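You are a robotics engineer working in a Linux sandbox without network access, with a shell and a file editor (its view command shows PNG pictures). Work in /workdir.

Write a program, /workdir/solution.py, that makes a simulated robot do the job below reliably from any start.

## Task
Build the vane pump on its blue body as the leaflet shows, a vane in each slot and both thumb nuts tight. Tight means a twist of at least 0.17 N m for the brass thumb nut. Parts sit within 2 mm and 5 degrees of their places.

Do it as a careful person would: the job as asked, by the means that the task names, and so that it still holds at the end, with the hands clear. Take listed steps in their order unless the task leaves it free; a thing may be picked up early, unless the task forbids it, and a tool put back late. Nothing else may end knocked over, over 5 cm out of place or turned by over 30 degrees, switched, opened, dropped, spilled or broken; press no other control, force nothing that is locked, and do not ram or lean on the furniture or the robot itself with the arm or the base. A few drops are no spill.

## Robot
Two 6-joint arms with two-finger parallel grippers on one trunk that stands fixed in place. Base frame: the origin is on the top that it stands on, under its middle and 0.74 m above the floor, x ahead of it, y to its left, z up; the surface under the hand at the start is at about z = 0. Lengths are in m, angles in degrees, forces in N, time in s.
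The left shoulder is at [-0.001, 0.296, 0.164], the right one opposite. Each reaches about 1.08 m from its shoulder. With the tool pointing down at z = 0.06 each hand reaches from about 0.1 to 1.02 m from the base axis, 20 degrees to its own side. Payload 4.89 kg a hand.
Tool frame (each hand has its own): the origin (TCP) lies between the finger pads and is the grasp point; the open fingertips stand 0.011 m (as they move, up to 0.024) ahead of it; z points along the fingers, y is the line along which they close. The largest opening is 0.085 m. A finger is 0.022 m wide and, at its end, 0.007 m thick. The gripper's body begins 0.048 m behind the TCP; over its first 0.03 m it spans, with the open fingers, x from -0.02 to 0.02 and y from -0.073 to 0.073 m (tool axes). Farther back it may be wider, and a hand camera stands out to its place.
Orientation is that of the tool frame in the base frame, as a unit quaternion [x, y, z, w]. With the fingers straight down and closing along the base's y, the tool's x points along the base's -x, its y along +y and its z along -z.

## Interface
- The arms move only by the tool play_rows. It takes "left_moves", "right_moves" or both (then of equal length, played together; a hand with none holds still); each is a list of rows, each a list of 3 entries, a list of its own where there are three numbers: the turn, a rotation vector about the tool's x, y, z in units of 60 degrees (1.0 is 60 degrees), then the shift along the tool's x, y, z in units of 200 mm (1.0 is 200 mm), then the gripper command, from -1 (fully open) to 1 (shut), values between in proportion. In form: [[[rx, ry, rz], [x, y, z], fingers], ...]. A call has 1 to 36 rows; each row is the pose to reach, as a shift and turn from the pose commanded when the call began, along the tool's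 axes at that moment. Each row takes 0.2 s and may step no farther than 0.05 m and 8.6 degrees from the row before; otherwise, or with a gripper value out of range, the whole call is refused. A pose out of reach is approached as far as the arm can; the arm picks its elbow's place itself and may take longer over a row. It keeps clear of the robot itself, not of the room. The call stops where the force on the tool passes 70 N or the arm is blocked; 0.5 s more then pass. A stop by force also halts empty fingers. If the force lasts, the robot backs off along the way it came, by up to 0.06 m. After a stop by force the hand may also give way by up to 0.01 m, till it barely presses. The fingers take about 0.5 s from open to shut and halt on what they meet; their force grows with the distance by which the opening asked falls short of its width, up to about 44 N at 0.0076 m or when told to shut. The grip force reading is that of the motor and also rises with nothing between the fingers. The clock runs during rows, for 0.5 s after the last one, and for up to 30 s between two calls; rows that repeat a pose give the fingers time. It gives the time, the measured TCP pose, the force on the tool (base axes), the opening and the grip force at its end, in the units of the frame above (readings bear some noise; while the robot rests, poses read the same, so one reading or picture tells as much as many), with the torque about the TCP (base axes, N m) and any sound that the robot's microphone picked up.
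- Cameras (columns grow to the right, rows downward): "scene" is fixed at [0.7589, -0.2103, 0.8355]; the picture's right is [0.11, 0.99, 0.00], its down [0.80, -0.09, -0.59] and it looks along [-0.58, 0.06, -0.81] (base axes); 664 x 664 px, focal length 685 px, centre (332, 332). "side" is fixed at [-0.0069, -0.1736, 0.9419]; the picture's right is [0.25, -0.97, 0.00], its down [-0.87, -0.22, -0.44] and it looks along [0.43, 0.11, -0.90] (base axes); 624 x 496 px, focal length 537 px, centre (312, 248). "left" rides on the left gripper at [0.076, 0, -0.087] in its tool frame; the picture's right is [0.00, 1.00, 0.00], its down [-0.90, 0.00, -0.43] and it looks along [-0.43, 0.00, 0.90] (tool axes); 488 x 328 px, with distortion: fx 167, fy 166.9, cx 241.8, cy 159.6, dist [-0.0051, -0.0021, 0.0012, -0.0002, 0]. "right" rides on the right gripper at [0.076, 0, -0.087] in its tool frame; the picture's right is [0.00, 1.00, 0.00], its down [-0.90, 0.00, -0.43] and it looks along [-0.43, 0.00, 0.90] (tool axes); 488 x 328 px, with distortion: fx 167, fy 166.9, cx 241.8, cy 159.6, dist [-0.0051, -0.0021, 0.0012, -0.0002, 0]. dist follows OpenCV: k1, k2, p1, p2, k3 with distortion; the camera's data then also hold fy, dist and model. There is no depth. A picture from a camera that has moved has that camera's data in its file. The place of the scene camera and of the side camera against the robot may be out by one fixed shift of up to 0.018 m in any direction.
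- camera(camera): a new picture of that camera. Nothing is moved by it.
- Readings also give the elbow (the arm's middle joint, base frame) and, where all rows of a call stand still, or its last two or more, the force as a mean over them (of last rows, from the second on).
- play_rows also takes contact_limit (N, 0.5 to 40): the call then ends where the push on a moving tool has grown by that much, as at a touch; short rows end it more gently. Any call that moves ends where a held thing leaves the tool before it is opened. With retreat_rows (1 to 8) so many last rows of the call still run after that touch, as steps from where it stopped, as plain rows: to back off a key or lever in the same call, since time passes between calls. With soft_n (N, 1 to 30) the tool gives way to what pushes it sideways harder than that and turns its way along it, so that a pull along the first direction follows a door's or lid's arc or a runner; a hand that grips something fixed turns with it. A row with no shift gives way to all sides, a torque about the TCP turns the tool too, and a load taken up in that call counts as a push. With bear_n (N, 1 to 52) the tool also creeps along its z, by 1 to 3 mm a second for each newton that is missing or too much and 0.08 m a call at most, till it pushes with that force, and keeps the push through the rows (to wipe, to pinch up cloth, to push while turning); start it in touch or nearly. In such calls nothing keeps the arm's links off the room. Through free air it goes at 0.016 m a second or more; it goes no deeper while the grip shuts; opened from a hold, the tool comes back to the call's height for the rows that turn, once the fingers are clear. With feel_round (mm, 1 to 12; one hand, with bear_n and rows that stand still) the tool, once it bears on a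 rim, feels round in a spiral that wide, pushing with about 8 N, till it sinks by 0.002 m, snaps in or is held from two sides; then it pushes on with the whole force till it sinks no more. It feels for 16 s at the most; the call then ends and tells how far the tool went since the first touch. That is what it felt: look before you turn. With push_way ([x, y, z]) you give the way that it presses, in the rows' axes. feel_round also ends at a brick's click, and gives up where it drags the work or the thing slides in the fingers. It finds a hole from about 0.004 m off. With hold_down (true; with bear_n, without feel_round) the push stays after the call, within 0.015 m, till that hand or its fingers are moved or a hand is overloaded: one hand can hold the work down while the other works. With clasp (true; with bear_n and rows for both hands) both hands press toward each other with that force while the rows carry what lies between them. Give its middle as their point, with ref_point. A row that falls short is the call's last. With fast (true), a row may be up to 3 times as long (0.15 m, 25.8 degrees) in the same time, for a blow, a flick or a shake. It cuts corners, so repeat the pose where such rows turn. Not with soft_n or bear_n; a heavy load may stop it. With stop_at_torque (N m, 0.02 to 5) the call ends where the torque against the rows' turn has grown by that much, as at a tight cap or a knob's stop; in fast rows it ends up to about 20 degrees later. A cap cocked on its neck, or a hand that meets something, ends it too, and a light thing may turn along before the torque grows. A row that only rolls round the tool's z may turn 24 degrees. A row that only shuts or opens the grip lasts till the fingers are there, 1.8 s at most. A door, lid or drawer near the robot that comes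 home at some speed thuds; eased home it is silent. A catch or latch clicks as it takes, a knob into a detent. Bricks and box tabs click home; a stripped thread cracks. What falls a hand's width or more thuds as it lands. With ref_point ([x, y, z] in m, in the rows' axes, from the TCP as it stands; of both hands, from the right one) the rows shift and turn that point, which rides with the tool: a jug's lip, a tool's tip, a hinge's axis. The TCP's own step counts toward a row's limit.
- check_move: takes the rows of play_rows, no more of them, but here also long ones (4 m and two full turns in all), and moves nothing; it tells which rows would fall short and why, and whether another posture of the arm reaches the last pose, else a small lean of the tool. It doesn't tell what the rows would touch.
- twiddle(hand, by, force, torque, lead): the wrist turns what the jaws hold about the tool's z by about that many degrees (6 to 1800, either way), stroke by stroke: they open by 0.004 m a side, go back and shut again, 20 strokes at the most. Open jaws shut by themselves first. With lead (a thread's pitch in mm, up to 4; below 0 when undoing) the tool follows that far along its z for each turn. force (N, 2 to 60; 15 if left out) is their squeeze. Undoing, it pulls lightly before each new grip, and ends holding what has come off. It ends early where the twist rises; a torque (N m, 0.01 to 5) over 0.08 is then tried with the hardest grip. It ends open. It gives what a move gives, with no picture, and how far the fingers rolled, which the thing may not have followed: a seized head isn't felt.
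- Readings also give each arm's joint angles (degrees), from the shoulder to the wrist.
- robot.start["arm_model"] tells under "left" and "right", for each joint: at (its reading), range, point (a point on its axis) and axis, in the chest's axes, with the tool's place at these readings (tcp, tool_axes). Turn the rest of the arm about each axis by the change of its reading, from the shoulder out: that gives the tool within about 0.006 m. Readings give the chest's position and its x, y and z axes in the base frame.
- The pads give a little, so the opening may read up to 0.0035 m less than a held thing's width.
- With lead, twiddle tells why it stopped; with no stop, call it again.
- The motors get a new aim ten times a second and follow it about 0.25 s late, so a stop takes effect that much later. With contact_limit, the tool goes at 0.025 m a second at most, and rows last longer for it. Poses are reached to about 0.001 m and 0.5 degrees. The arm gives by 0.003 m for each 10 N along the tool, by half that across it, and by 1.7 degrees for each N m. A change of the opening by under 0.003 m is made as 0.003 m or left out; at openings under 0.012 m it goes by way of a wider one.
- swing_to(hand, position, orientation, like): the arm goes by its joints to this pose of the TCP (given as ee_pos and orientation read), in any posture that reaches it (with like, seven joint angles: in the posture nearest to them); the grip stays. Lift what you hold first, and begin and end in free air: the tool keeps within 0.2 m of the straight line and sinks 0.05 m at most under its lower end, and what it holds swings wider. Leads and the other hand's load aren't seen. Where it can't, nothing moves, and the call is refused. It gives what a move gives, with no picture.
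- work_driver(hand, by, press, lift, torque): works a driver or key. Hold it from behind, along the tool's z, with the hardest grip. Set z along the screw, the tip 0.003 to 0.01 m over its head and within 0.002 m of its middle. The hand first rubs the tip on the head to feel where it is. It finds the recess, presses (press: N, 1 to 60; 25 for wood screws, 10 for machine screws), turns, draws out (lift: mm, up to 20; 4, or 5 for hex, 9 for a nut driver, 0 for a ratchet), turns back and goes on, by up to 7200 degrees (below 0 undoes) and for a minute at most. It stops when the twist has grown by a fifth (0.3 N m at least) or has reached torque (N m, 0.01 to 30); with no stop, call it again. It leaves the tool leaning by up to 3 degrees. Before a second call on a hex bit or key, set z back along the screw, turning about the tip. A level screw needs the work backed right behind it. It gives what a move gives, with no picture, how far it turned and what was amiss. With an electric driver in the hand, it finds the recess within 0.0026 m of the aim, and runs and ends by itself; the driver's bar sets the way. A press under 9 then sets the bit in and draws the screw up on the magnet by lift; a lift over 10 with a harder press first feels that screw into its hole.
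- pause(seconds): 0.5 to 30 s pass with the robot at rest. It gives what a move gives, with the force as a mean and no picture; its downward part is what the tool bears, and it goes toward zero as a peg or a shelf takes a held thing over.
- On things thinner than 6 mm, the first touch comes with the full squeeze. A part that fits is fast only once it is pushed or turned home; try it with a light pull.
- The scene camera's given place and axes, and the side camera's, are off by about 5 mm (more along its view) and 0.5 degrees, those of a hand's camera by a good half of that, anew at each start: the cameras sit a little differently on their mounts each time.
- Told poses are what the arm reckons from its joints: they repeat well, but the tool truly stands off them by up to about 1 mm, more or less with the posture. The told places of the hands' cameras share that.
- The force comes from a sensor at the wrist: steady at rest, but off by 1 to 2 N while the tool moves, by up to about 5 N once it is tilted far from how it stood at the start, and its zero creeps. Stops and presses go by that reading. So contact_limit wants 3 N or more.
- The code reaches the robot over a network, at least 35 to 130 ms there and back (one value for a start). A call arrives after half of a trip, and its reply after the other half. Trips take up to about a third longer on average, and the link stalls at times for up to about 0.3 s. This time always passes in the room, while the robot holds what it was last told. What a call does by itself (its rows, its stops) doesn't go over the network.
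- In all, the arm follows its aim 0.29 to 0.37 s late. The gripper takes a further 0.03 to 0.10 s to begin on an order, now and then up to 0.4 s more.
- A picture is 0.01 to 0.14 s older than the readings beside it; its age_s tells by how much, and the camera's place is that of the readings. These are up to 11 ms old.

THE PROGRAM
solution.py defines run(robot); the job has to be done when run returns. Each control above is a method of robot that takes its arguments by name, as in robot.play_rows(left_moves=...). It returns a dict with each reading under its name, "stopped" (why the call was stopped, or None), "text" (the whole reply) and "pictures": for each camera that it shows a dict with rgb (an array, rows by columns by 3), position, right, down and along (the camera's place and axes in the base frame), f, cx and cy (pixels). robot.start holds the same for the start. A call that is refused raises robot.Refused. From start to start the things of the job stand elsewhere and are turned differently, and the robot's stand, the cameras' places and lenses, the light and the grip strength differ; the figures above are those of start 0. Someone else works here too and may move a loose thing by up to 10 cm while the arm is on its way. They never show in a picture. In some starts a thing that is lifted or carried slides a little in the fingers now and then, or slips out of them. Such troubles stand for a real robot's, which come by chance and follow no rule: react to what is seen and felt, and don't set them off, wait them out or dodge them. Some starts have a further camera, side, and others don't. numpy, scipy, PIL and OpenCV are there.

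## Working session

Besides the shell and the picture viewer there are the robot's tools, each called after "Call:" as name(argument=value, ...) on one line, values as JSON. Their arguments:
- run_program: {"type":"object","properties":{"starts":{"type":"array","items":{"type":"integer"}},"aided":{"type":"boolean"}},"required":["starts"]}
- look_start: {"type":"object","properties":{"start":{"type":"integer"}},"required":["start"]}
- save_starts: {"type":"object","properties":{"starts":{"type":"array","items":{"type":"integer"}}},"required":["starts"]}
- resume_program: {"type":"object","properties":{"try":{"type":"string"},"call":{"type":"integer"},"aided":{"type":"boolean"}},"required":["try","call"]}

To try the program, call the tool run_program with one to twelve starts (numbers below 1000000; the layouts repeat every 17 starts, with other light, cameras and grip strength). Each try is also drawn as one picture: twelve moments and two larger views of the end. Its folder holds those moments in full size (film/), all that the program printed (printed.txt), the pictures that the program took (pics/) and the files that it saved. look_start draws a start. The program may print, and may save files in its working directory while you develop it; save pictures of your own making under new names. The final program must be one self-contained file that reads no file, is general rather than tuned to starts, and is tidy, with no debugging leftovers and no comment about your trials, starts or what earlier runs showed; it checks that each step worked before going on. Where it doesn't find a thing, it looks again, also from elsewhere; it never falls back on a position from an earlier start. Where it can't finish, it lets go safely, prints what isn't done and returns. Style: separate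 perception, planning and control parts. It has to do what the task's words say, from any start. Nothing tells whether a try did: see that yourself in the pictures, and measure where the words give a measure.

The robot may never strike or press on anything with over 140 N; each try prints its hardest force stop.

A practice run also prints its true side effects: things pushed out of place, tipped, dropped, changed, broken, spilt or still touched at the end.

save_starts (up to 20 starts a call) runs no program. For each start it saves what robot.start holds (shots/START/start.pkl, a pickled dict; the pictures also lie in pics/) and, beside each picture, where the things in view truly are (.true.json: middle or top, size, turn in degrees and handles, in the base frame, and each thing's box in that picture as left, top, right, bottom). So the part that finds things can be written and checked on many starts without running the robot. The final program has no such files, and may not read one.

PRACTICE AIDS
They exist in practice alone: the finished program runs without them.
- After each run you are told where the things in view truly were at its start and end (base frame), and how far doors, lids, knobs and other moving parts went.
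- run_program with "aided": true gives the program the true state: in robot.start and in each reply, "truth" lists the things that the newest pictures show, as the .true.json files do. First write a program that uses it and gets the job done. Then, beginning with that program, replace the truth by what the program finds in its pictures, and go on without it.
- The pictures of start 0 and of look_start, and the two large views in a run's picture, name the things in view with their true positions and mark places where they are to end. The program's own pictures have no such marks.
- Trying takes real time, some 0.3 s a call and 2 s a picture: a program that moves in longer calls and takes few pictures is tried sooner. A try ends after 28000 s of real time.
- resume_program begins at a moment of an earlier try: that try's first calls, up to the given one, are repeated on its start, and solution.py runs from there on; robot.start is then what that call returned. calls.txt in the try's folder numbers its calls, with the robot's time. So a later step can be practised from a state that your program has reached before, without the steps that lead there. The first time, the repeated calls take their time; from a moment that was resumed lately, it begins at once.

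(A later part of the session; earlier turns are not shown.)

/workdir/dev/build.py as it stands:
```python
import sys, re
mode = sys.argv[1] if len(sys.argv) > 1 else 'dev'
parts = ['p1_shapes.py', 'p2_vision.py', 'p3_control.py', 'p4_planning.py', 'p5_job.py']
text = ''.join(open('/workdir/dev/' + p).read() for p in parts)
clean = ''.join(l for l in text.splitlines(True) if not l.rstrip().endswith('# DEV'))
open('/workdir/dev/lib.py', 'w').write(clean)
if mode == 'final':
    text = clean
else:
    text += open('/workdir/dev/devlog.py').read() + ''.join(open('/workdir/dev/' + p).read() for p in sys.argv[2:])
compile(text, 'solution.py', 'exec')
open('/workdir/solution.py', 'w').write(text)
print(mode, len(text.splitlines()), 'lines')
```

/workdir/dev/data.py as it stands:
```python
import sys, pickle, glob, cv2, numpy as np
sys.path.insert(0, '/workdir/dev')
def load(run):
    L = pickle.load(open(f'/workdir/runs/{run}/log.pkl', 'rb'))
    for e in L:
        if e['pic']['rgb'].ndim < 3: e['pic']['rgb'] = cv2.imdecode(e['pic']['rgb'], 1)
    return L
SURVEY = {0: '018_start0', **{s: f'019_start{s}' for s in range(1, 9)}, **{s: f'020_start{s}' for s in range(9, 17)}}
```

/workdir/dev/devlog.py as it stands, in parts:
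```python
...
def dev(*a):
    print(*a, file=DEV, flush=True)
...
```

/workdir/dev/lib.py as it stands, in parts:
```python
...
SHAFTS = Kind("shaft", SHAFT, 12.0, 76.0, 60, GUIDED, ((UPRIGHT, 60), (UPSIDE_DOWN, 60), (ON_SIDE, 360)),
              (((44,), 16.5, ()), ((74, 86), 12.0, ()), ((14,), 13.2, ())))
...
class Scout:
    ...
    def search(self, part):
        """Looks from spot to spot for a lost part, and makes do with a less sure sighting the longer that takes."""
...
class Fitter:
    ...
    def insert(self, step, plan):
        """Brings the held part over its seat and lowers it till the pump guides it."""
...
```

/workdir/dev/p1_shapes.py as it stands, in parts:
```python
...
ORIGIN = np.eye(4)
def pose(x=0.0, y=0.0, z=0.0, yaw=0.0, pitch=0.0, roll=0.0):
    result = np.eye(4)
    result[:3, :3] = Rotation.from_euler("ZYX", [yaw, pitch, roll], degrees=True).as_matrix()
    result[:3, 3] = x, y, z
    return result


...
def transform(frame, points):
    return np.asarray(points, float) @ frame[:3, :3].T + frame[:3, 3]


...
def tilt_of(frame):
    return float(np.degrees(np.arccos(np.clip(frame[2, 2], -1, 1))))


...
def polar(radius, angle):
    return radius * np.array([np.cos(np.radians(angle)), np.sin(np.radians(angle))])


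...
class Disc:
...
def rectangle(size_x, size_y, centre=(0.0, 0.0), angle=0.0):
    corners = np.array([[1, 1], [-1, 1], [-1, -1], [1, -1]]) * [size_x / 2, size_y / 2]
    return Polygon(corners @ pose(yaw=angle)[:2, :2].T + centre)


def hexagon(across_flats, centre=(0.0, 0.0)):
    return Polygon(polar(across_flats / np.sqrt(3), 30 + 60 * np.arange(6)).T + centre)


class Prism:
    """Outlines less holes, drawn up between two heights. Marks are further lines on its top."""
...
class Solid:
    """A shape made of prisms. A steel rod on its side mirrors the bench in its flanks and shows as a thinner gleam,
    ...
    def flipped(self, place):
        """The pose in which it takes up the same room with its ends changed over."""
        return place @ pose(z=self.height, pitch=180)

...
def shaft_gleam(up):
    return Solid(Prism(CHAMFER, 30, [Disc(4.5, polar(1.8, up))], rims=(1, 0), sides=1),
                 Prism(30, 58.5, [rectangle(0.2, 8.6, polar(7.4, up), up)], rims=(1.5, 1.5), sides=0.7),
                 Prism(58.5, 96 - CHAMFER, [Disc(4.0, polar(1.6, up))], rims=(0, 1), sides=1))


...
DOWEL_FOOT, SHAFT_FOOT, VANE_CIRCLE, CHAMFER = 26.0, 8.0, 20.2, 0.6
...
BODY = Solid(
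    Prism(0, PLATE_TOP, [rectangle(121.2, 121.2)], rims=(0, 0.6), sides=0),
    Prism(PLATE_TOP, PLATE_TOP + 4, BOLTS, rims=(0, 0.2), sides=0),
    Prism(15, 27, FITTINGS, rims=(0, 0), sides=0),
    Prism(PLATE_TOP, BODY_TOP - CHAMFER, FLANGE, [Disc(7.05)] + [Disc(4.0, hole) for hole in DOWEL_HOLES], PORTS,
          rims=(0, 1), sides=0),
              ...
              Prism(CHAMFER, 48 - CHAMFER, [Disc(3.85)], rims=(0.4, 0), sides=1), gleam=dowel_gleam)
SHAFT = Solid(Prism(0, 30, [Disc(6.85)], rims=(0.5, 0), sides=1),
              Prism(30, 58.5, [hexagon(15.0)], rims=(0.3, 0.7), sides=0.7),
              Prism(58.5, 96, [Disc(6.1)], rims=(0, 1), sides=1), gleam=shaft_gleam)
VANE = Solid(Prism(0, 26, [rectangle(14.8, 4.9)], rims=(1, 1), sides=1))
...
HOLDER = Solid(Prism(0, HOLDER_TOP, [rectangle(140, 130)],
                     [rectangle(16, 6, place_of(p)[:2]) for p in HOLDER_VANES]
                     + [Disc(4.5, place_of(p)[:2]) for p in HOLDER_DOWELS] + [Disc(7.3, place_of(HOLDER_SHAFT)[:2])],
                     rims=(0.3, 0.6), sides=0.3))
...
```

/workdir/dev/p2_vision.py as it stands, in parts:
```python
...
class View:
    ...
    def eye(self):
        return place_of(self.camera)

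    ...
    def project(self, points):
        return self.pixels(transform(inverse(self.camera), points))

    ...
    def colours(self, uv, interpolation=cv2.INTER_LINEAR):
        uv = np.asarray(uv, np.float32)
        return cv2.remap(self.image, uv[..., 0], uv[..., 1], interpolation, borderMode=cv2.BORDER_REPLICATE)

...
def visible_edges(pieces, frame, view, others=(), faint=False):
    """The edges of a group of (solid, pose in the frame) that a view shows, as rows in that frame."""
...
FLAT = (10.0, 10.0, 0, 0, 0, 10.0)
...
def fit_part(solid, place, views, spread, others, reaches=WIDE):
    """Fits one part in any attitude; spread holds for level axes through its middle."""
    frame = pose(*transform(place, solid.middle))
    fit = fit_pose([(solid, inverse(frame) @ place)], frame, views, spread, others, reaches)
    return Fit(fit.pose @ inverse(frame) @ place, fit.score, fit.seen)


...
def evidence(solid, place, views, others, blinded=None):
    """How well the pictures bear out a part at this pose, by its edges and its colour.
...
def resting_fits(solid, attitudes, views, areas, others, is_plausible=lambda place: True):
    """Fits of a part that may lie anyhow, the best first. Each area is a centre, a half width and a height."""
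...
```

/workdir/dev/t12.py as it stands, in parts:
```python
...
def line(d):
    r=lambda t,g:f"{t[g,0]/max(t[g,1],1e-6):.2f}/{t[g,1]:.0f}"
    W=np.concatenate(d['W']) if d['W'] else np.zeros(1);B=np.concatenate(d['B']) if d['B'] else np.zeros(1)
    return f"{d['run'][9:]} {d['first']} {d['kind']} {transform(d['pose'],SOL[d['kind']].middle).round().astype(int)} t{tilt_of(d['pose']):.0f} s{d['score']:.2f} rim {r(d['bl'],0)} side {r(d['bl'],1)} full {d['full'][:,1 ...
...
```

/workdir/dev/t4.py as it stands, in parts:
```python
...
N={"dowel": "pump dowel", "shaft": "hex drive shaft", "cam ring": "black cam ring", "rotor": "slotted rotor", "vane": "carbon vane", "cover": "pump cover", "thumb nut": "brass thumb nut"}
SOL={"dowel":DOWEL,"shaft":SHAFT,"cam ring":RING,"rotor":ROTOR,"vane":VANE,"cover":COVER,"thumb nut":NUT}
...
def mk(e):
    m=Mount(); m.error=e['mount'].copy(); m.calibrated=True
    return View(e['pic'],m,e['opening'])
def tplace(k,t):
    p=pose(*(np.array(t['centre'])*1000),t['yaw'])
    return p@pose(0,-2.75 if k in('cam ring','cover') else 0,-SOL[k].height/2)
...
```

```bash
cd /workdir/dev && cat > t17.py <<'EOF'
from t4 import *
import re
def scene(run,i,L):
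    txt=open(f'/workdir/runs/{run}/dev.txt').read()
    T=L[i]['truth']
    side=L[i]['side']
    m=re.search(r'calibrated '+side+r' \d+ \[(.*?)\] \[(.*?)\]',txt)
    xyz=[float(a) for a in m[1].split()]; body=pose(*xyz,float(m[2].split()[0]))
    hs=[(int(a[0]),a[1],a[2]) for a in re.findall(r'stock .*? \[(\d+),.*\n\s+holder \[(.*?)\] \[(.*?)\]',txt)]
    others=[(BODY,body)]
    if hs:
        h=min(hs,key=lambda h:abs(h[0]-i)); holder=pose(*[float(a) for a in h[1].split()],float(h[2].split()[0])); others.append((HOLDER,holder))
    for kk,nn in N.items():
        others+=[(SOL[kk],tplace(kk,t)) for t in T if t['name']==nn and t['tilt']<4]
    return others
CASES=[('031_start0',(46,49,52),(340,-339,7),194),('031_start6',(43,),(396,-57,7),25),('031_start6',(46,),(396,-57,7),25),('031_start7',(43,46),(335,-121,21),63),('031_start12',(48,51,54),(238,-60,21),80),
 ('031_start12',(128,131),(126,201,7),None),('031_start14',(644,647,650),(372,-108,7),None),('031_start3',(39,42),(308,257,7),None),('029_start14',(66,),(350,-198,7),None),('029_start9',(63,),(284,-80,7),None)]
if __name__=='__main__':
  for run,firsts,c,d in CASES[int(sys.argv[1])::2]:
    L=load(run)
    for first in firsts:
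        n=2 if (run,first)==('031_start6',46) else 3
        views=[mk(e) for e in L[first:first+n]]
        others=scene(run,first,L)
        t0=time.time()
        fits=resting_fits(SHAFT,SHAFTS.attitudes,views,[(np.array(c[:2]),35,z) for z in (0,14)],others)
        print(run[4:],first,int(views[0].eye[2]),d,[((transform(f.pose,SHAFT.middle)-c).round().astype(int).tolist(),round(tilt_of(f.pose)),round(np.degrees(np.arctan2(f.pose[1,2],f.pose[0,2])))%360,round(f.score,2)) for f in fits[:4]],f'{time.time()-t0:.0f}s',flush=True)
EOF
(python t17.py 0 > /tmp/o0 & python t17.py 1 > /tmp/o1; wait; cat /tmp/o0 /tmp/o1)
```

```text
start0 46 226 194 [([2, 0, 1], 90, 194, 0.49), ([2, -1, 0], 89, 194, 0.41), ([2, 9, 14], 90, 197, 0.39), ([0, -25, 41], 180, 4, 0.18)] 4s
start0 49 131 194 [([3, 0, 1], 90, 192, 0.44), ([2, 0, 1], 87, 192, 0.4), ([18, 4, 1], 90, 12, 0.29), ([-18, -5, 1], 90, 13, 0.23)] 5s
start0 52 130 194 [([-1, -1, 1], 90, 192, 0.45), ([15, 3, 1], 90, 193, 0.3), ([-25, -6, 1], 90, 191, 0.19), ([34, 7, 1], 90, 15, 0.17)] 5s
start6 46 155 25 [([-9, -5, 1], 90, 206, 0.52), ([3, 1, 1], 90, 26, 0.49), ([24, 11, 1], 90, 28, 0.4), ([-9, -5, 1], 93, 207, 0.34)] 3s
start12 48 226 80 [([0, 1, 0], 90, 257, 0.52), ([-6, -31, 0], 90, 257, 0.35), ([4, 20, 0], 90, 259, 0.35), ([-2, 34, 1], 90, 94, 0.2)] 6s
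start12 51 131 80 [([-1, -3, 0], 90, 260, 0.45), ([-3, -17, 0], 90, 258, 0.34), ([-7, -34, 0], 90, 259, 0.34), ([4, 19, 0], 90, 259, 0.32)] 5s
start12 54 131 80 [([-1, -3, 0], 90, 258, 0.48), ([-2, -3, 2], 92, 259, 0.45), ([-6, -31, 0], 90, 257, 0.27), ([-3, -32, 41], 0, 0, 0.26)] 4s
start14 644 232 None [([0, 1, 1], 90, 203, 0.52), ([26, 12, 1], 90, 199, 0.43), ([-34, -15, 1], 90, 209, 0.33), ([-16, -26, 41], 180, 50, 0.2)] 4s
start14 647 191 None [([-2, 0, 1], 90, 23, 0.47), ([-2, 1, 1], 88, 25, 0.41), ([-18, -7, 1], 90, 202, 0.37), ([15, 8, 1], 90, 25, 0.35)] 5s
start14 650 136 None [([-3, 0, 2], 89, 23, 0.48), ([-2, 0, 1], 90, 23, 0.45), ([-16, -6, 1], 90, 204, 0.3), ([18, 8, 1], 90, 203, 0.3)] 5s
start14 66 228 None [([-1, -2, 1], 90, 41, 0.47), ([27, 24, 1], 90, 46, 0.36), ([14, 12, 1], 90, 223, 0.36), ([-35, -30, 1], 90, 37, 0.12)] 3s
start6 43 225 25 [([-1, -1, 1], 90, 25, 0.51), ([17, 7, 1], 90, 204, 0.32), ([29, 16, 1], 90, 208, 0.26), ([-27, -13, 1], 90, 26, 0.19)] 5s
start7 43 229 63 [([1, -1, 1], 90, 62, 0.55), ([13, 23, 1], 90, 64, 0.29), ([4, 34, 41], 0, 0, 0.16), ([18, 29, 41], 0, 0, 0.14)] 5s
start7 46 133 63 [([3, 3, 1], 90, 61, 0.43), ([-16, -32, 0], 90, 240, 0.29), ([14, 14, 1], 90, 237, 0.21), ([14, 14, 0], 88, 236, 0.18)] 4s
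start12 128 226 None [([-1, 1, 1], 90, 75, 0.5), ([-6, -24, 11], 104, 79, 0.43), ([-1, -2, 1], 94, 73, 0.4), ([4, 19, 1], 90, 251, 0.39)] 5s
start12 131 131 None [([-2, -1, 1], 90, 75, 0.34), ([4, 19, 1], 90, 253, 0.23), ([0, -3, 12], 86, 69, 0.22), ([-4, -29, 41], 0, 0, 0.2)] 4s
start3 39 130 None [([-2, -3, 1], 90, 245, 0.47), ([-9, -25, 1], 90, 249, 0.3), ([5, 12, 1], 90, 248, 0.3), ([5, 12, 2], 92, 248, 0.25)] 4s
start3 42 130 None [([0, 2, 1], 90, 245, 0.45), ([-7, -14, 1], 90, 245, 0.28), ([-7, -13, 2], 90, 245, 0.25), ([6, 16, 1], 90, 248, 0.23)] 4s
start9 63 229 None [([-3, 0, 1], 90, 359, 0.55), ([-20, 1, 1], 90, 180, 0.46), ([12, 0, 1], 90, 359, 0.42), ([28, 1, 1], 90, 179, 0.22)] 4s
```

```bash
cd /workdir/dev && cat > /tmp/c.py <<'EOF'
import sys; sys.path.insert(0,'/workdir/dev')
from t17 import *
def over(v,place,others,half=75,z=4):
    rows=visible_edges([(SHAFT,ORIGIN)],place,v,others)
    u=v.project(transform(place,rows[:,:3])); c=np.round(v.project(transform(place,[SHAFT.middle]))[0]).astype(int)
    im=cv2.copyMakeBorder(v.rgb,200,200,200,200,0)[c[1]+200-half:c[1]+200+half,c[0]+200-half:c[0]+200+half]
    im=cv2.resize(im,None,fx=z,fy=z,interpolation=cv2.INTER_CUBIC)
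    for p in u: cv2.circle(im,tuple(np.round((p-c+half+0.5)*z-0.5).astype(int).tolist()),1,(255,0,0),-1)
    return im
out=[]
for run,first,c,d in [('031_start12',54,(238,-60,21.5),80),('031_start0',49,(340,-339,7.5),193)]:
    L=load(run); views=[mk(e) for e in L[first:first+3]]; others=scene(run,first,L)
    p=pose(*c,d,90)@pose(z=-48)
    for q in (p,SHAFT.flipped(p)):
        f=fit_part(SHAFT,q,views,FLAT,others)
        print(f.score,evidence(SHAFT,f.pose,views,others).score,(transform(f.pose,SHAFT.middle)-c).round(1))
    f=fit_part(SHAFT,p,views,FLAT,others)
    out.append(np.hstack([over(v,f.pose,others) for v in views]))
cv2.imwrite('/tmp/a.png',np.vstack(out)[...,::-1])
EOF
python /tmp/c.py
```

```text
0.3850357731989313 0.38503577319892673 [-0.7 -0.5  0. ]
0.4019371354679963 0.4019371354679993 [-0.5  0.4 -0. ]
0.41848242132839386 0.41848242132839286 [1.3 0.  0. ]
0.38793679391087504 0.38793679391087327 [ 1.4  0.2 -0. ]
```

View /tmp/a.png

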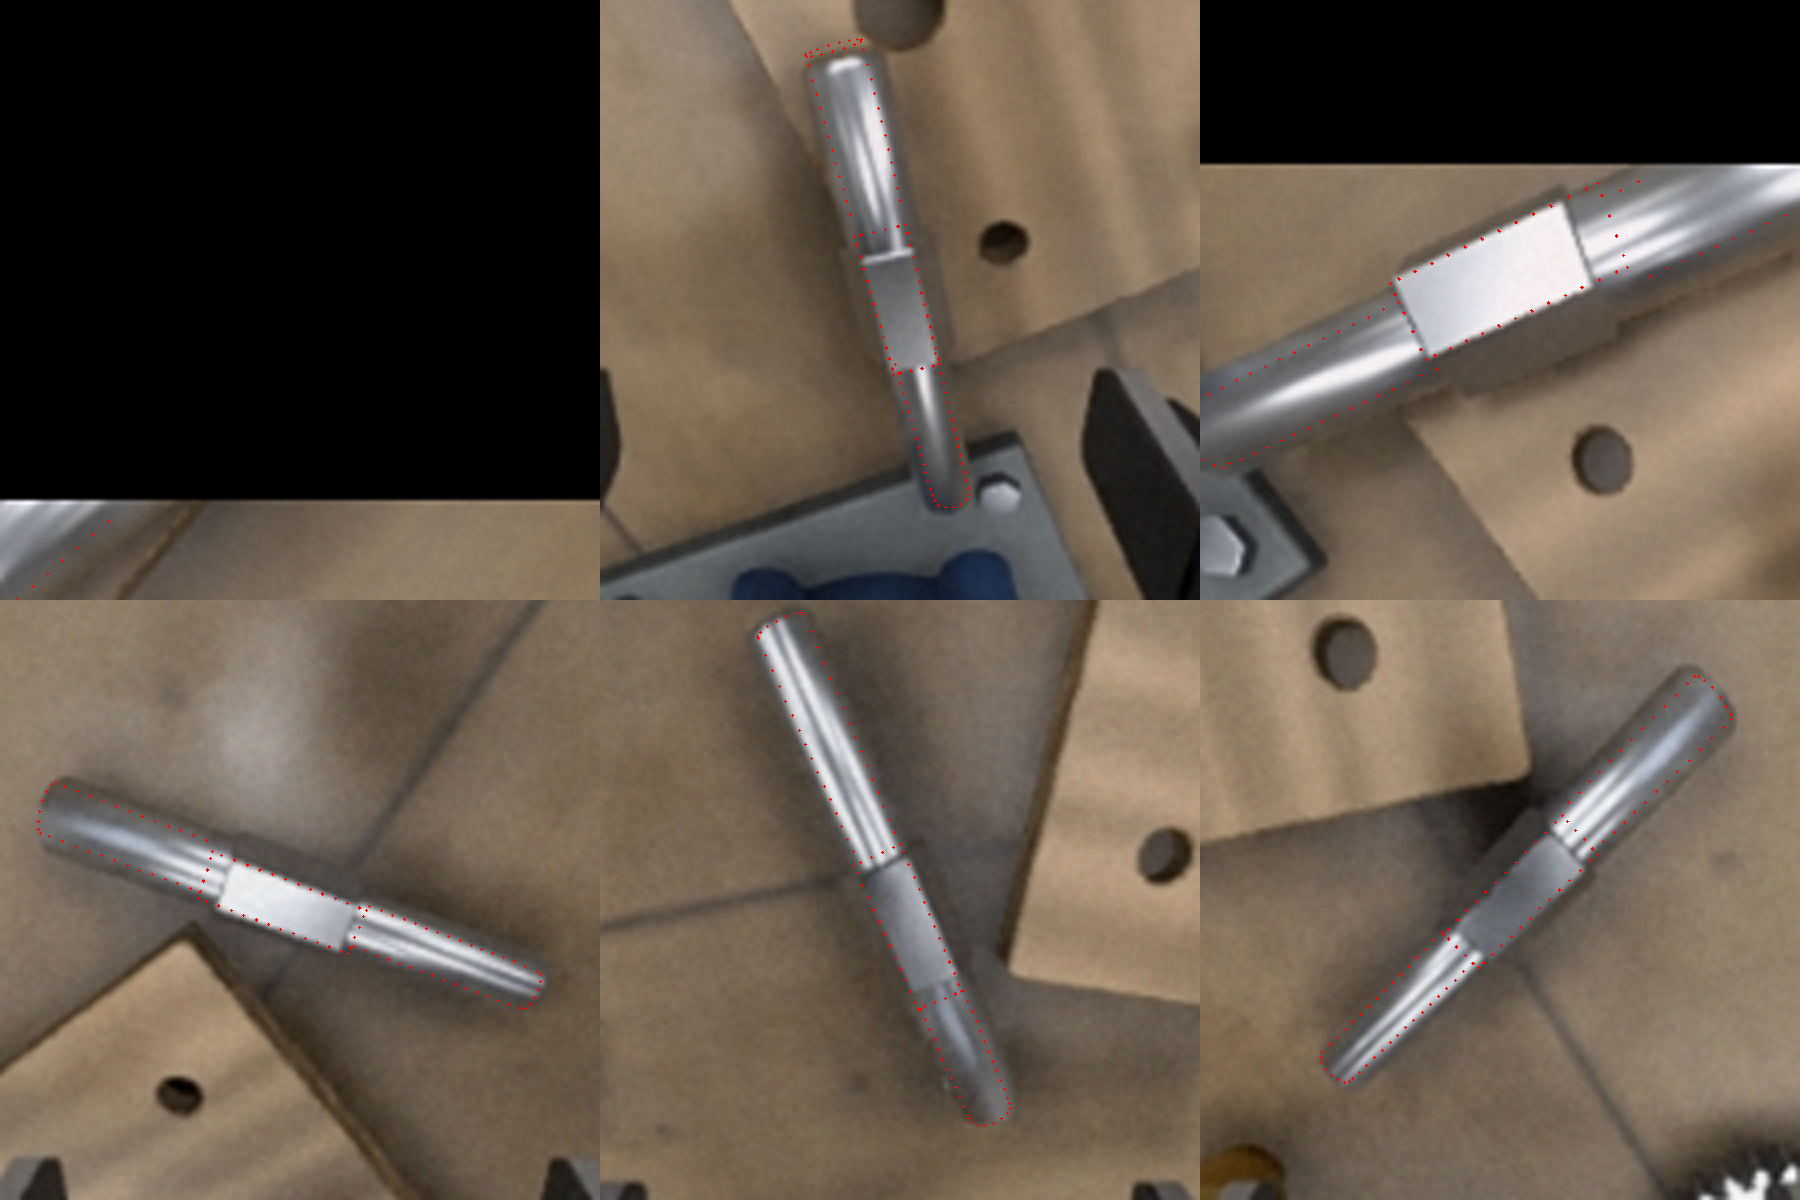

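```bash
cd /workdir/dev && cat > /tmp/c.py <<'EOF'
import sys; sys.path.insert(0,'/workdir/dev')
from t17 import *
out=[]
for run,idx,c,d in [('031_start12',(55,),(238,-60,21.5),79),('031_start0',(49,50,51),(340,-339,7.5),193),('031_start3',(39,40,41),(308,257,7.5),247),('031_start14',(649,650),(372,-108,7.5),23)]:
    L=load(run)
    for i in idx:
        v=mk(L[i]); s=np.arange(-58,58,0.1); t=np.arange(-6,6,0.1)
        S,T=np.meshgrid(s,t)
        P=np.array(c)+np.array([0,0,7.4])+S[...,None]*np.r_[polar(1,d),0]+T[...,None]*np.r_[polar(1,d+90),0]
        im=v.colours(v.project(P),cv2.INTER_CUBIC).clip(0,255).astype(np.uint8).copy()
        for k in range(-48,49,4): cv2.line(im,(580+k*10,0),(580+k*10,14 if k%12==0 else 6),(255,0,0),1)
        out.append(im)
cv2.imwrite('/tmp/a.png',np.vstack(out)[...,::-1])
EOF
python /tmp/c.py
```

```text
(no output)
```

View /tmp/a.png

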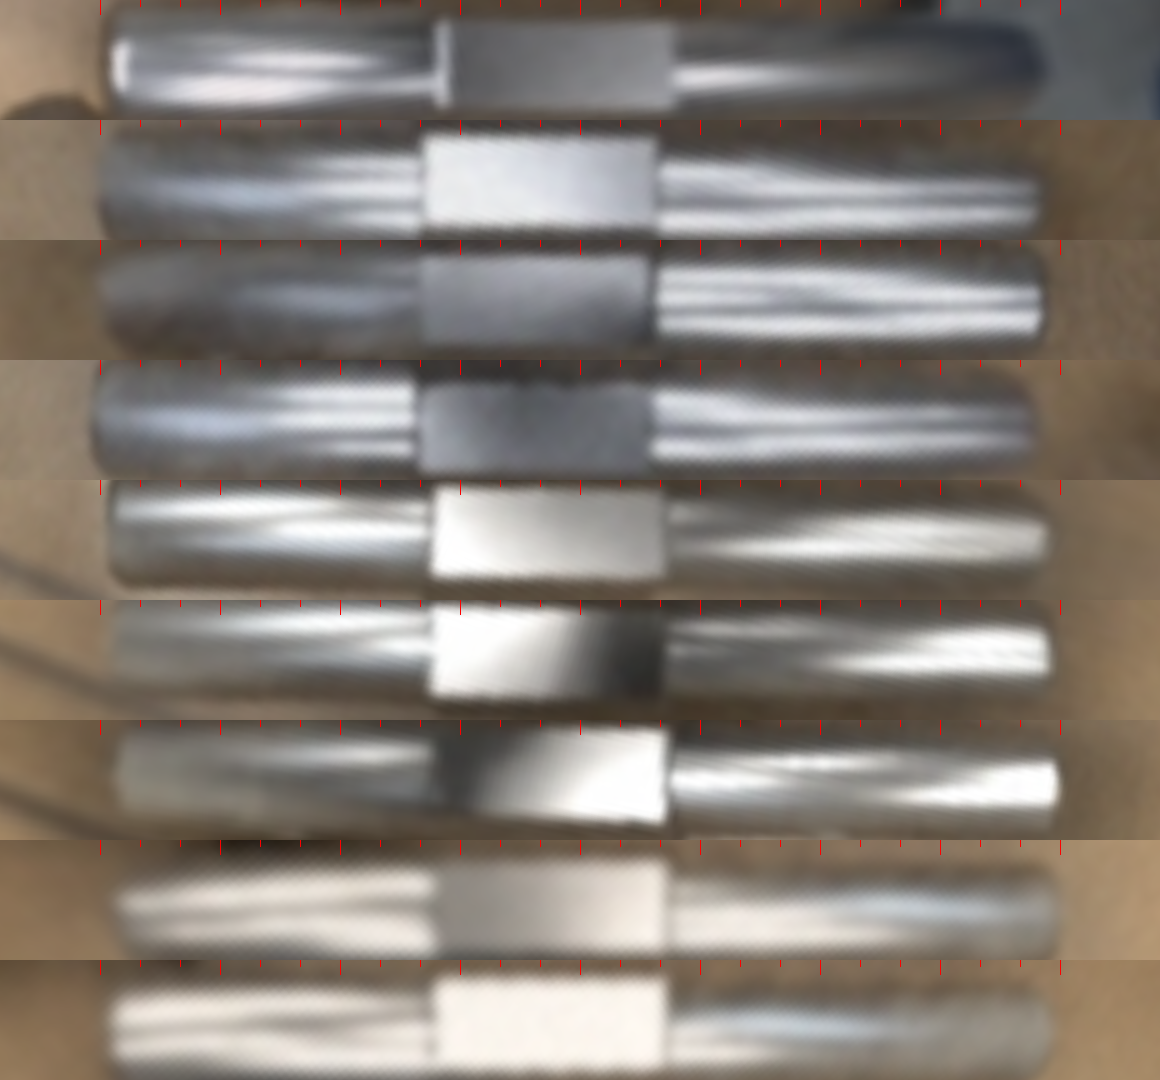

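```bash
cd /workdir/dev && python - <<'EOF'
p=open('p1_shapes.py').read()
p=p.replace('''    return Solid(Prism(CHAMFER, 30, [Disc(4.5, polar(1.8, up))], rims=(1, 0), sides=1),
                 Prism(30, 58.5, [rectangle(0.2, 8.6, polar(7.4, up), up)], rims=(1.5, 1.5), sides=0.7),
                 Prism(58.5, 96 - CHAMFER, [Disc(4.0, polar(1.6, up))], rims=(0, 1), sides=1))''',
'''    return Solid(Prism(CHAMFER, 33, [Disc(4.5, polar(1.8, up))], rims=(1, 0), sides=0.6),
                 Prism(33.2, 56.8, [rectangle(0.2, 8.8, polar(7.4, up), up)], rims=(1.5, 1.5), sides=0.7),
                 Prism(57, 96 - CHAMFER, [Disc(4.0, polar(1.6, up))], rims=(0, 1), sides=0.6))''')
p=p.replace('''SHAFT = Solid(Prism(0, 30, [Disc(6.85)], rims=(0.5, 0), sides=1),
              Prism(30, 58.5, [hexagon(15.0)], rims=(0.3, 0.7), sides=0.7),
              Prism(58.5, 96, [Disc(6.1)]''','''SHAFT = Solid(Prism(0, 33, [Disc(6.85)], rims=(0.5, 0), sides=1),
              Prism(33, 57, [hexagon(15.0)], rims=(0.3, 0.7), sides=0.7),
              Prism(57, 96, [Disc(6.1)]''')
open('p1_shapes.py','w').write(p)
EOF
python build.py; (python t17.py 0 > /tmp/o0 & python t17.py 1 > /tmp/o1; wait; cat /tmp/o0 /tmp/o1)
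```

```text
dev 1978 lines
start0 46 226 194 [([1, -1, 1], 90, 193, 0.54), ([1, 0, 2], 92, 195, 0.5), ([1, 0, 1], 92, 195, 0.46), ([-1, 7, 14], 90, 193, 0.38)] 5s
start0 49 131 194 [([1, 0, 1], 90, 193, 0.55), ([1, 0, 1], 90, 192, 0.5), ([1, 0, 2], 90, 192, 0.47), ([19, 4, 1], 90, 193, 0.22)] 5s
start0 52 130 194 [([1, 0, 1], 90, 192, 0.58), ([1, 0, 1], 89, 192, 0.54), ([-16, -4, 1], 90, 12, 0.24), ([-30, -15, 42], 177, 358, 0.14)] 5s
start6 46 155 25 [([0, -1, 1], 90, 26, 0.66), ([1, -1, 0], 89, 26, 0.6), ([15, 7, 1], 90, 207, 0.38), ([-21, -11, 1], 90, 24, 0.27)] 3s
start12 48 226 80 [([0, 1, 1], 90, 77, 0.61), ([0, -5, -1], 90, 257, 0.51), ([-3, -11, 1], 90, 77, 0.43), ([1, 1, 0], 91, 78, 0.39)] 7s
start12 51 131 80 [([0, 1, 1], 90, 82, 0.57), ([-5, -27, 2], 95, 261, 0.4), ([-5, -28, 0], 90, 260, 0.39), ([-1, 1, 0], 90, 82, 0.36)] 5s
start12 54 131 80 [([-1, 0, 1], 90, 81, 0.56), ([-1, 1, 0], 91, 82, 0.46), ([-4, -16, 0], 90, 258, 0.35), ([1, 0, 0], 90, 80, 0.35)] 5s
start14 644 232 None [([0, 1, 1], 90, 22, 0.54), ([-12, -4, 1], 90, 202, 0.39), ([30, 13, 1], 90, 199, 0.38), ([0, 2, 1], 93, 25, 0.35)] 5s
start14 647 191 None [([0, 1, 1], 90, 25, 0.49), ([0, 1, 1], 87, 25, 0.41), ([-16, -6, 1], 90, 202, 0.37), ([16, 7, 1], 90, 203, 0.36)] 6s
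start14 650 136 None [([0, 1, 1], 90, 23, 0.52), ([-1, 1, 2], 90, 24, 0.41), ([16, 7, 1], 90, 203, 0.3), ([-16, -6, 1], 90, 203, 0.29)] 6s
start14 66 228 None [([0, -1, 1], 90, 41, 0.61), ([24, 21, 1], 90, 226, 0.38), ([-30, -25, 1], 90, 216, 0.33), ([-20, -14, 1], 90, 49, 0.09)] 3s
start6 43 225 25 [([0, 0, 1], 90, 25, 0.58), ([0, 0, -1], 89, 25, 0.46), ([-17, -9, 1], 90, 28, 0.38), ([16, 6, 1], 90, 204, 0.31)] 5s
start7 43 229 63 [([1, 0, 1], 90, 62, 0.61), ([9, 15, 1], 90, 243, 0.52), ([1, 0, -1], 89, 62, 0.49), ([3, -1, -1], 89, 65, 0.38)] 6s
start7 46 133 63 [([1, 0, 1], 90, 61, 0.55), ([1, 0, 1], 90, 62, 0.49), ([-10, -21, 1], 90, 61, 0.29), ([-17, -34, 0], 90, 240, 0.29)] 5s
start12 128 226 None [([-1, 1, 1], 90, 75, 0.56), ([4, 17, 1], 90, 251, 0.39), ([0, 1, 1], 90, 72, 0.3), ([-6, -34, 15], 90, 258, 0.26)] 5s
start12 131 131 None [([-1, 1, 1], 90, 74, 0.32), ([-1, 1, 3], 88, 74, 0.3), ([6, 17, 1], 90, 250, 0.22), ([-5, -29, 41], 0, 0, 0.19)] 5s
start3 39 130 None [([-1, 0, 1], 90, 245, 0.57), ([0, 0, 1], 89, 245, 0.4), ([-6, -16, 1], 90, 70, 0.3), ([9, 22, 1], 90, 248, 0.28)] 5s
start3 42 130 None [([-1, 0, 1], 90, 245, 0.53), ([-1, 0, 1], 91, 246, 0.38), ([6, 16, 1], 90, 67, 0.27), ([2, -4, 41], 180, 14, 0.19)] 4s
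start9 63 229 None [([-1, 0, 1], 90, 359, 0.63), ([16, 1, 1], 90, 180, 0.4), ([32, 1, 1], 90, 179, 0.24), ([-33, 0, 1], 90, 1, 0.23)] 5s
```

```bash
cd /workdir/dev && grep -n "TROUBLE" ../runs/031_start10/dev.txt | cut -c1-200; grep -n -B8 -A3 "is stuck" ../runs/031_start10/dev.txt | cut -c1-330; grep -n -i "stopped\|force" ../runs/031_start10/calls.txt | head -20
```

```text
16:  171.9 r TROUBLE injected drop: p=[ 227.9  -161.29  174.35] yaw=85.58 F=[-0.5  0.2  0.2] M=[-0.04 -0.1  -0.04] w=0.0 g=34.3 
176:  618.6 r TROUBLE injected drop: p=[ 237.79 -195.47  216.15] yaw=25.69 F=[ 0.4 -0.6 -1. ] M=[ 0.06  0.03 -0.01] w=0.0 g=29.1 
227:  769.8 r TROUBLE injected drop: p=[370.7   -3.57 154.38] yaw=-5.39 F=[-0.1 -0.2 -1.3] M=[ 0.05  0.   -0.03] w=0.0 g=35.8 
255:  861.0 r TROUBLE injected drop: p=[ 177.76 -198.92  155.59] yaw=115.16 F=[-0.3 -0.7 -1.1] M=[ 0.1  -0.06 -0.02] w=0.0 g=33.8 
327: 1092.7 l TROUBLE injected drop: p=[ 177.98 -209.48  157.31] yaw=-64.58 F=[-0.2 -0.6  0. ] M=[ 0.07 -0.04  0.  ] w=0.0 g=36.1 
364: 1219.7 l TROUBLE the part slipped from the fingers: p=[ 361.   -245.39   56.55] yaw=-59.75 F=[-0.1 -0.8 -0.7] M=[ 0.1  -0.02 -0.04] w=0.0 g=35.7 ['stopped in row 5 (left hand): the held thing lef
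462: 1570.0 r TROUBLE the vane is stuck: p=[ 338.94 -216.91   24.98] yaw=125.61 F=[ 1.5 -0.3 -1.8] M=[-0.2  -0.06 -0.19] w=14.8 g=44.8 ['stops so far: 1, the hardest at 94 N', 'stopped in row 1 (right
513: 1753.2 r TROUBLE the part slipped from the fingers: p=[290.25  78.87 152.39] yaw=104.38 F=[ 0.8  0.3 -1.3] M=[-0.03  0.11  0.01] w=0.0 g=24.1 ['heard: thud', 'stops so far: 1, the hardest at 94 N
540: 1866.3 r TROUBLE the part slipped from the fingers: p=[ 331.35 -116.47   49.46] yaw=-0.00 F=[-0.3 -0.1 -1.9] M=[ 0.03 -0.07 -0.01] w=0.0 g=33.3 ['stops so far: 1, the hardest at 94 N', 'stopped i
551: 1905.4 r TROUBLE the part slipped from the fingers: p=[ 331.55 -116.92  149.13] yaw=0.11 F=[ 0.7 -0.2 -1.4] M=[ 0.05  0.09 -0.02] w=0.0 g=36.0 ['stops so far: 1, the hardest at 94 N', 'stopped in
566: 1987.7 r TROUBLE injected drop: p=[ 363.78 -138.87  149.25] yaw=-0.11 F=[ 0.7  0.4 -1.8] M=[-0.02  0.06  0.  ] w=0.0 g=36.2 ['stops so far: 1, the hardest at 94 N']
454- 1547.1 r       push 4 miss [0.64 0.1  4.78]: p=[217.87 -31.21  91.  ] yaw=44.41 F=[ 1.9 -1.3  6.7] M=[-0.1   0.04 -0.01] w=0.0 g=34.9 
455- 1548.2 r       push 5 miss [0.64 0.1  4.78]: p=[217.87 -31.21  91.  ] yaw=44.41 F=[1.9 0.7 9.5] M=[-0.06  0.06 -0.03] w=0.0 g=34.9 
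456- 1549.5 r pressed, proud 0.78: p=[217.07 -31.31  90.9 ] yaw=44.41 F=[-0.1  1.  -1.1] M=[-0.08 -0.01 -0.04] w=0.0 g=36.2 
457-  inspected 154 [ 0.18 -0.18  0.  ] [-0.06  0.    0.  ] 0.75 21 T d=[-1.5 -0.3  0. ] yaw=2 tilt=0
458-== vane 6 
459-  pinches {'left': 47, 'right': 85} spots 8
460-  plan right grasp [ 0.   21.15 -6.74] [ -90.   35. -180.] w 14.8 goal [ 360.   -244.81   26.  ] [-120.    0. -180.] drop 0.0 leans 55 35
461- 1569.2 r shut: p=[ 337.84 -216.91   25.78] yaw=125.68 F=[ 0.1 -1.5  0.9] M=[ 0.07 -0.01 -0.02] w=14.8 g=44.7 
462: 1570.0 r TROUBLE the vane is stuck: p=[ 338.94 -216.91   24.98] yaw=125.61 F=[ 1.5 -0.3 -1.8] M=[-0.2  -0.06 -0.19] w=14.8 g=44.8 ['stops so far: 1, the hardest at 94 N', 'stopped in row 1 (right hand): the force on the tool passed its limit at 94 N (the readings are from after the stop); the commanded pose is now the measu
463-== vane 6 recover
464- 1572.8 r set down [ 0.11  0.04 -0.84] [-0.55  0.49  0.37]: p=[ 338.64 -216.81   23.68] yaw=125.49 F=[ 1.  -0.2 -1. ] M=[-0.18 -0.12 -0.11] w=14.8 g=45.3 ['stops so far: 1, the hardest at 94 N', "stopped in row 2 (right hand): the force on the tool changed by as much as was asked; the commanded pose now lies on the row's lin
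465- 1573.9 r opened: p=[ 338.54 -217.11   23.68] yaw=125.39 F=[ 0.6 -0.8 -1.8] M=[-0.13 -0.11 -0.04] w=26.4 g=0.1 ['stops so far: 1, the hardest at 94 N']
```

```bash
cd /workdir/dev && sed -n 462,480p ../runs/031_start10/dev.txt | cut -c1-600; grep -n "15[67][0-9]\.[0-9]" ../runs/031_start10/calls.txt | cut -c1-420 | head -14
```

```text
 1570.0 r TROUBLE the vane is stuck: p=[ 338.94 -216.91   24.98] yaw=125.61 F=[ 1.5 -0.3 -1.8] M=[-0.2  -0.06 -0.19] w=14.8 g=44.8 ['stops so far: 1, the hardest at 94 N', 'stopped in row 1 (right hand): the force on the tool passed its limit at 94 N (the readings are from after the stop); the commanded pose is now the measured one']
== vane 6 recover
 1572.8 r set down [ 0.11  0.04 -0.84] [-0.55  0.49  0.37]: p=[ 338.64 -216.81   23.68] yaw=125.49 F=[ 1.  -0.2 -1. ] M=[-0.18 -0.12 -0.11] w=14.8 g=45.3 ['stops so far: 1, the hardest at 94 N', "stopped in row 2 (right hand): the force on the tool changed by as much as was asked; the commanded pose now lies on the row's line, as far along as the tool got"]
 1573.9 r opened: p=[ 338.54 -217.11   23.68] yaw=125.39 F=[ 0.6 -0.8 -1.8] M=[-0.13 -0.11 -0.04] w=26.4 g=0.1 ['stops so far: 1, the hardest at 94 N']
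  stock [ 350. -234.] [155, 156, 157]
  holder [ 206.27 -248.72    0.  ] [-63.38   0.     0.  ] 0.71
   check thumb nut [ 388. -150.] 0.75 184
   slot vane [ 177. -209.] 0.03 76
   slot vane [ 201. -252.] 0.05 72
   slot vane [ 220. -296.] 0.05 75
   slot vane [ 143. -227.] 0.05 76
   slot vane [ 166. -271.] 0.05 45
   slot vane [ 189. -312.] 0.05 53
   fits vane [155, 156, 157] [([351, -234, 2], 90, 0.82, 175), ([354, -239, 2], 90, 0.44, 175), ([258, -109, 21], 13, 0.22, 155), ([291, -55, 68], 90, 0.22, 114)] T [([349, -234, 3], 90)]
   fits vane [158, 159, 160] [([351, -234, 2], 90, 0.85, 168), ([351, -234, 3], 93, 0.8, 175), ([353, -237, 2], 93, 0.43, 175), ([354, -239, 2], 90, 0.39, 176)] T [([349, -234, 3], 90)]
   =>  [ 342.64 -223.72    2.45] [37.66  0.   90.  ] 0.85 T d=[-1.6  0.   0.5] yaw=0 tilt=90
  pinches {'left': 47, 'right': 83} spots 8
  plan right grasp [ 0.   21.15 -6.74] [ -90.   35. -180.] w 14.8 goal [ 360.   -244.81   26.  ] [-120.    0. -180.] drop 0.0 leans 55 35
 1646.1 r shut: p=[ 339.33 -218.38   23.7 ] yaw=127.56 F=[ 0.5 -1.1 -0.1] M=[ 0.03 -0.03 -0.03] w=14.5 g=44.4 ['stops so far: 1, the hardest at 94 N']
977:977 1560.8 s play_rows
978:978 1568.1 s play_rows
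979:979 1569.2 s play_rows
980:980 1570.0 s play_rows
981:981 1571.7 s play_rows
982:982 1572.8 s play_rows
983:983 1573.9 s play_rows
984:984 1576.4 s play_rows
985:985 1576.5 s check_move
986:986 1577.8 s play_rows
```

```bash
cd /workdir/runs && for r in 02[3-9]* 03*; do echo -n "$r: "; grep -o "hardest at [0-9]* N" $r/dev.txt 2>/dev/null | sort | uniq | tr '\n' ' '; echo; done | grep hardest; grep -h "slipped\|isn't between\|stuck" 02[7-9]*/dev.txt 03*/dev.txt | wc -l
```

```text
031_start10: hardest at 94 N 
18
```

```bash
cd /workdir/runs && ls 031_start5; grep -n -i "leant\|upper arm" -r 0[23]*/ --include=*.txt | cut -c1-300 | head; grep -n "stock" 031_start5/dev.txt | awk '{printf "%s ", $0} END {print ""}' | sed 's/stock//g; s/  */ /g' | cut -c1-2500
```

```text
calls.txt
dev.txt
film
film.png
log.pkl
pics
printed.txt
solution.py
031_start5/dev.txt:1089: 6252.1 r TROUBLE the right arm fell short of its aim: p=[298.71 445.04 149.71] yaw=55.03 F=[11.2  1.   0.3] M=[ 0.35  0.52 -0.58] w=84.7 g=0.1 ['right hand out of reach, approached as far as the arm can: row 14 (row 14: joint 3 at its end (1 is at the shoulder); short by 0.0
031_start5/dev.txt:1210: 6969.3 r TROUBLE the right arm was stopped in row 6 (left hand): the arm was blocked (upper arm on something outside); the commanded pose is now the measured one: p=[293.22 438.32 165.77] yaw=74.81 F=[ 1.4 -2.9  0.9] M=[0.04 0.   0.  ] w=85.8 g=0.1 ['the left upper arm leant
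031_start5/printed.txt:20:shaft: the right arm was stopped in row 6 (left hand): the arm was blocked (upper arm on something outside); the commanded pose is now the measured one.
19: [291. -69.] [28, 29, 30] 141: [284. -91.] [43, 44, 45] 152: [284. -91.] [49, 50, 51] 163: [ 290. -246.] [55, 56, 57] 171: [150. -96.] [58, 59, 60] 181: [430. -96.] [64, 65, 66] 188: [290. 54.] [76, 77, 78] 193: [ 430. -246.] [79, 80, 81] 199: [ 150. -246.] [88, 89] 210: [ 495. -423.] [90, 91, 92] 214: [ 495. -423.] [96, 97, 98] 218: [284. -91.] [102, 103, 104] 228: [ 290. -246.] [108, 109, 110] 236: [150. -96.] [114, 115, 116] 245: [430. -96.] [120, 121, 122] 251: [290. 54.] [132, 133, 134] 255: [ 430. -246.] [135, 136, 137] 266: [501. -82.] [147, 148, 149] 270: [501. -82.] [153, 154, 155] 274: [ 495. -423.] [159, 160, 161] 278: [284. -91.] [165, 166, 167] 288: [ 290. -246.] [171, 172, 173] 296: [150. -96.] [177, 178, 179] 305: [290. 54.] [183, 184, 185] 309: [430. 54.] [186, 187, 188] 314: [ 430. -246.] [192, 193, 194] 324: [ 495. -440.] [201, 202, 203] 328: [ 495. -440.] [207, 208, 209] 332: [501. -82.] [213, 214, 215] 336: [284. -91.] [219, 220, 221] 346: [ 290. -246.] [225, 226, 227] 354: [150. -96.] [231, 232, 233] 367: [ 294. -135.] [235, 236, 237] 379: [ 294. -135.] [241, 242, 243] 392: [ 495. -440.] [250, 251, 252] 396: [501. -82.] [253, 254, 255] 401: [ 290. -246.] [259, 260, 261] 410: [150. -96.] [265, 266, 267] 420: [290. 54.] [271, 272, 273] 425: [430. 54.] [274, 275, 276] 433: [ 430. -246.] [286, 287, 288] 445: [520. -73.] [298, 299, 300] 449: [520. -73.] [304, 305, 306] 453: [ 294. -135.] [310, 311, 312] 464: [ 495. -440.] [316, 317, 318] 467: [430. -96.] [319, 320, 321] 473: [ 290. -246.] [331, 332, 333] 481: [150. -96.] [337, 338, 339] 490: [290. 54.] [343, 344, 345] 494: [430.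 54.] [346, 347, 348] 504: [ 520. -103.] [352, 353, 354] 508: [ 520. -103.] [358, 359, 360] 512: [ 294. -135.] [364, 365, 366] 524: [ 495. -440.] [373, 374, 375] 527: [430. -96.] [376, 377, 378] 533: [ 290. -246.] [388, 389, 390] 540: [150. -96.] [391, 392, 393] 549: [290. 54.] [397, 398, 399] 553: [430. 54.] [400, 401, 402] 558: [ 430. -246.] [406, 407, 408] 569: [ 548. -103.] [418, 419, 420] 573: [ 548. -103.] [424, 425, 426] 577: [ 294. -135.] [430, 431, 432] 588: [ 495. -440.] [436, 437, 438] 591: [430. -96.] [439, 440, 441] 597: [ 290. -246.] [451, 452, 453] 605: [150. -96.] [457, 458, 459] 619: [547. -84.] [463, 464, 465] 624: [547. -84.] [472, 473, 474] 628: [ 294. -135.] [478, 479, 480] 639: [ 495. -440.] [484, 485, 486] 642: [430. -96.] [487, 488, 489] 647: [ 290. -246.] [496, 497, 498] 655: [150. -96.] [502, 503, 504] 664: [290. 54.] [508, 509, 510] 668:
```

```bash
cd /workdir/runs && sed -n '1086,1091p;1207,1214p' 031_start5/dev.txt | cut -c1-700; grep -n "calibrated" 031_start5/dev.txt; python - <<'EOF'
import pickle,glob
s=pickle.load(open(sorted(glob.glob('/workdir/shots/5/start.pkl')+glob.glob('/workdir/shots/*/start.pkl'))[0],'rb'))
for side in ('left',):
    m=s['arm_model'][side]
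    for k in m: print(k,m[k])
EOF
```

```text
  stock [430. 354.] [883, 884, 885]
   slot shaft [ 295. -133.] 0.0 0
   fits shaft [883, 884, 885] [([271, 408, 8], 90, 0.3, 222), ([519, 514, 8], 90, 0.29, 181), ([287, 317, 50], 2, 0.22, 178), ([287, 318, 48], 180, 0.21, 182)] T [([303, -127, 53], 12)]
 6252.1 r TROUBLE the right arm fell short of its aim: p=[298.71 445.04 149.71] yaw=55.03 F=[11.2  1.   0.3] M=[ 0.35  0.52 -0.58] w=84.7 g=0.1 ['right hand out of reach, approached as far as the arm can: row 14 (row 14: joint 3 at its end (1 is at the shoulder); short by 0.004 m and 4.0 degrees)', 'the left upper arm leant on something, up to 10 N']
== shaft recover
  stock [482. 127.] [887, 888, 889]
  stock [430. 354.] [967, 968, 969]
   slot shaft [ 295. -133.] 0.0 0
   fits shaft [967, 968, 969] [([273, 405, 8], 90, 0.41, 227), ([282, 318, 48], 0, 0.28, 178), ([285, 319, 48], 180, 0.22, 179), ([281, 318, 48], 1, 0.21, 173)] T [([303, -127, 53], 12)]
 6969.3 r TROUBLE the right arm was stopped in row 6 (left hand): the arm was blocked (upper arm on something outside); the commanded pose is now the measured one: p=[293.22 438.32 165.77] yaw=74.81 F=[ 1.4 -2.9  0.9] M=[0.04 0.   0.  ] w=85.8 g=0.1 ['the left upper arm leant on something, up to 35 N', 'stops so far: 1', 'stopped in row 6 (left hand): the arm was blocked (upper arm on something outside); the commanded pose is now the measured one']
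== shaft recover
  stock [482. 127.] [972, 973, 974]
   slot shaft [ 295. -133.] 0.0 0
   fits shaft [972, 973, 974] [([252, 16, 88], 180, 0.18, 122), ([328, 107, 55], 0, 0.17, 223), ([251, 86, 55], 180, 0.15, 107), ([356, 107, 48], 180, 0.15, 230)] T [([303, -127, 53], 12)]
1:calibrated left 6 [290.45  55.44   0.  ] [-89.96   0.     0.  ] 0.75 [ 1.8818  2.3219  3.9411  0.0001 -0.0008  0.0048]
8:calibrated right 6 [289.66  53.51   0.  ] [-90.06   0.     0.  ] 0.79 [ 0.3818  3.6974 -1.7302 -0.0017 -0.0023 -0.0013]
at [26.24, 18.12, 0.0, 68.78, 86.98, 90.19, 26.29]
range [[-170.0, 170.0], [-95.0, 112.0], [0.0, 0.0], [2.0, 164.0], [-66.0, 273.0], [-170.0, 170.0], [-175.0, 175.0]]
point [[0.06, 0.42, 0.0], [-0.001, 0.2962, 0.0], [-0.001, 0.2962, 0.0], [0.1755, 0.3553, 0.4039], [0.5266, 0.1822, 0.4251], [0.4704, 0.0683, 0.4251], [0.5604, 0.0243, 0.3253]]
axis [[0.0, 0.0, -1.0], [0.4422, 0.8969, 0.0], [0.0, 0.0, 0.0], [0.4422, 0.8969, 0.0], [-0.4422, -0.8969, 0.0], [0.8969, -0.4422, 0.0015], [-0.0028, -0.0024, 1.0]]
slides [False, False, False, False, False, False, False]
tcp [0.5608, 0.0246, 0.1832]
tool_axes [[-1.0, -0.0008, -0.0028], [-0.0009, 1.0, 0.0024], [0.0028, 0.0024, -1.0]]
```

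```bash
cd /workdir/dev && cat > /tmp/c.py <<'EOF'
import sys; sys.path.insert(0,'/workdir/dev')
from dz import *
L=pickle.load(open('/workdir/runs/031_start5/log.pkl','rb'))
ims=[]
for i in (967,968,969,970,971,972):
    e=L[i]; print(i,e['side'],np.round(np.array(e['pic']['position'])*1000),np.round(e['pic']['along'],2),e['time'])
    ims.append(cv2.imdecode(e['pic']['rgb'],1))
cv2.imwrite('/tmp/a.png',np.vstack([np.hstack(ims[:3]),np.hstack(ims[3:])])[...,::-1])
EOF
python /tmp/c.py; ls /workdir/runs/031_start5/film
```

```text
967 right [397. 362. 225.] [-0.42  0.11 -0.9 ] None
968 right [356. 309. 227.] [ 0.37  0.22 -0.9 ] None
969 right [355. 396. 226.] [ 0.38 -0.21 -0.9 ] None
970 right [248. 413. 131.] [ 0.41 -0.14 -0.9 ] None
971 right [261. 375. 250.] [ 0.21  0.39 -0.9 ] None
972 right [497. 106. 228.] [-0.25  0.35 -0.9 ] None
00_0s.png
01_135s.png
02_335s.png
03_1004s.png
04_1533s.png
05_2328s.png
06_3183s.png
07_3913s.png
08_4813s.png
09_6564s.png
10_8075s.png
11_9482s.png
```

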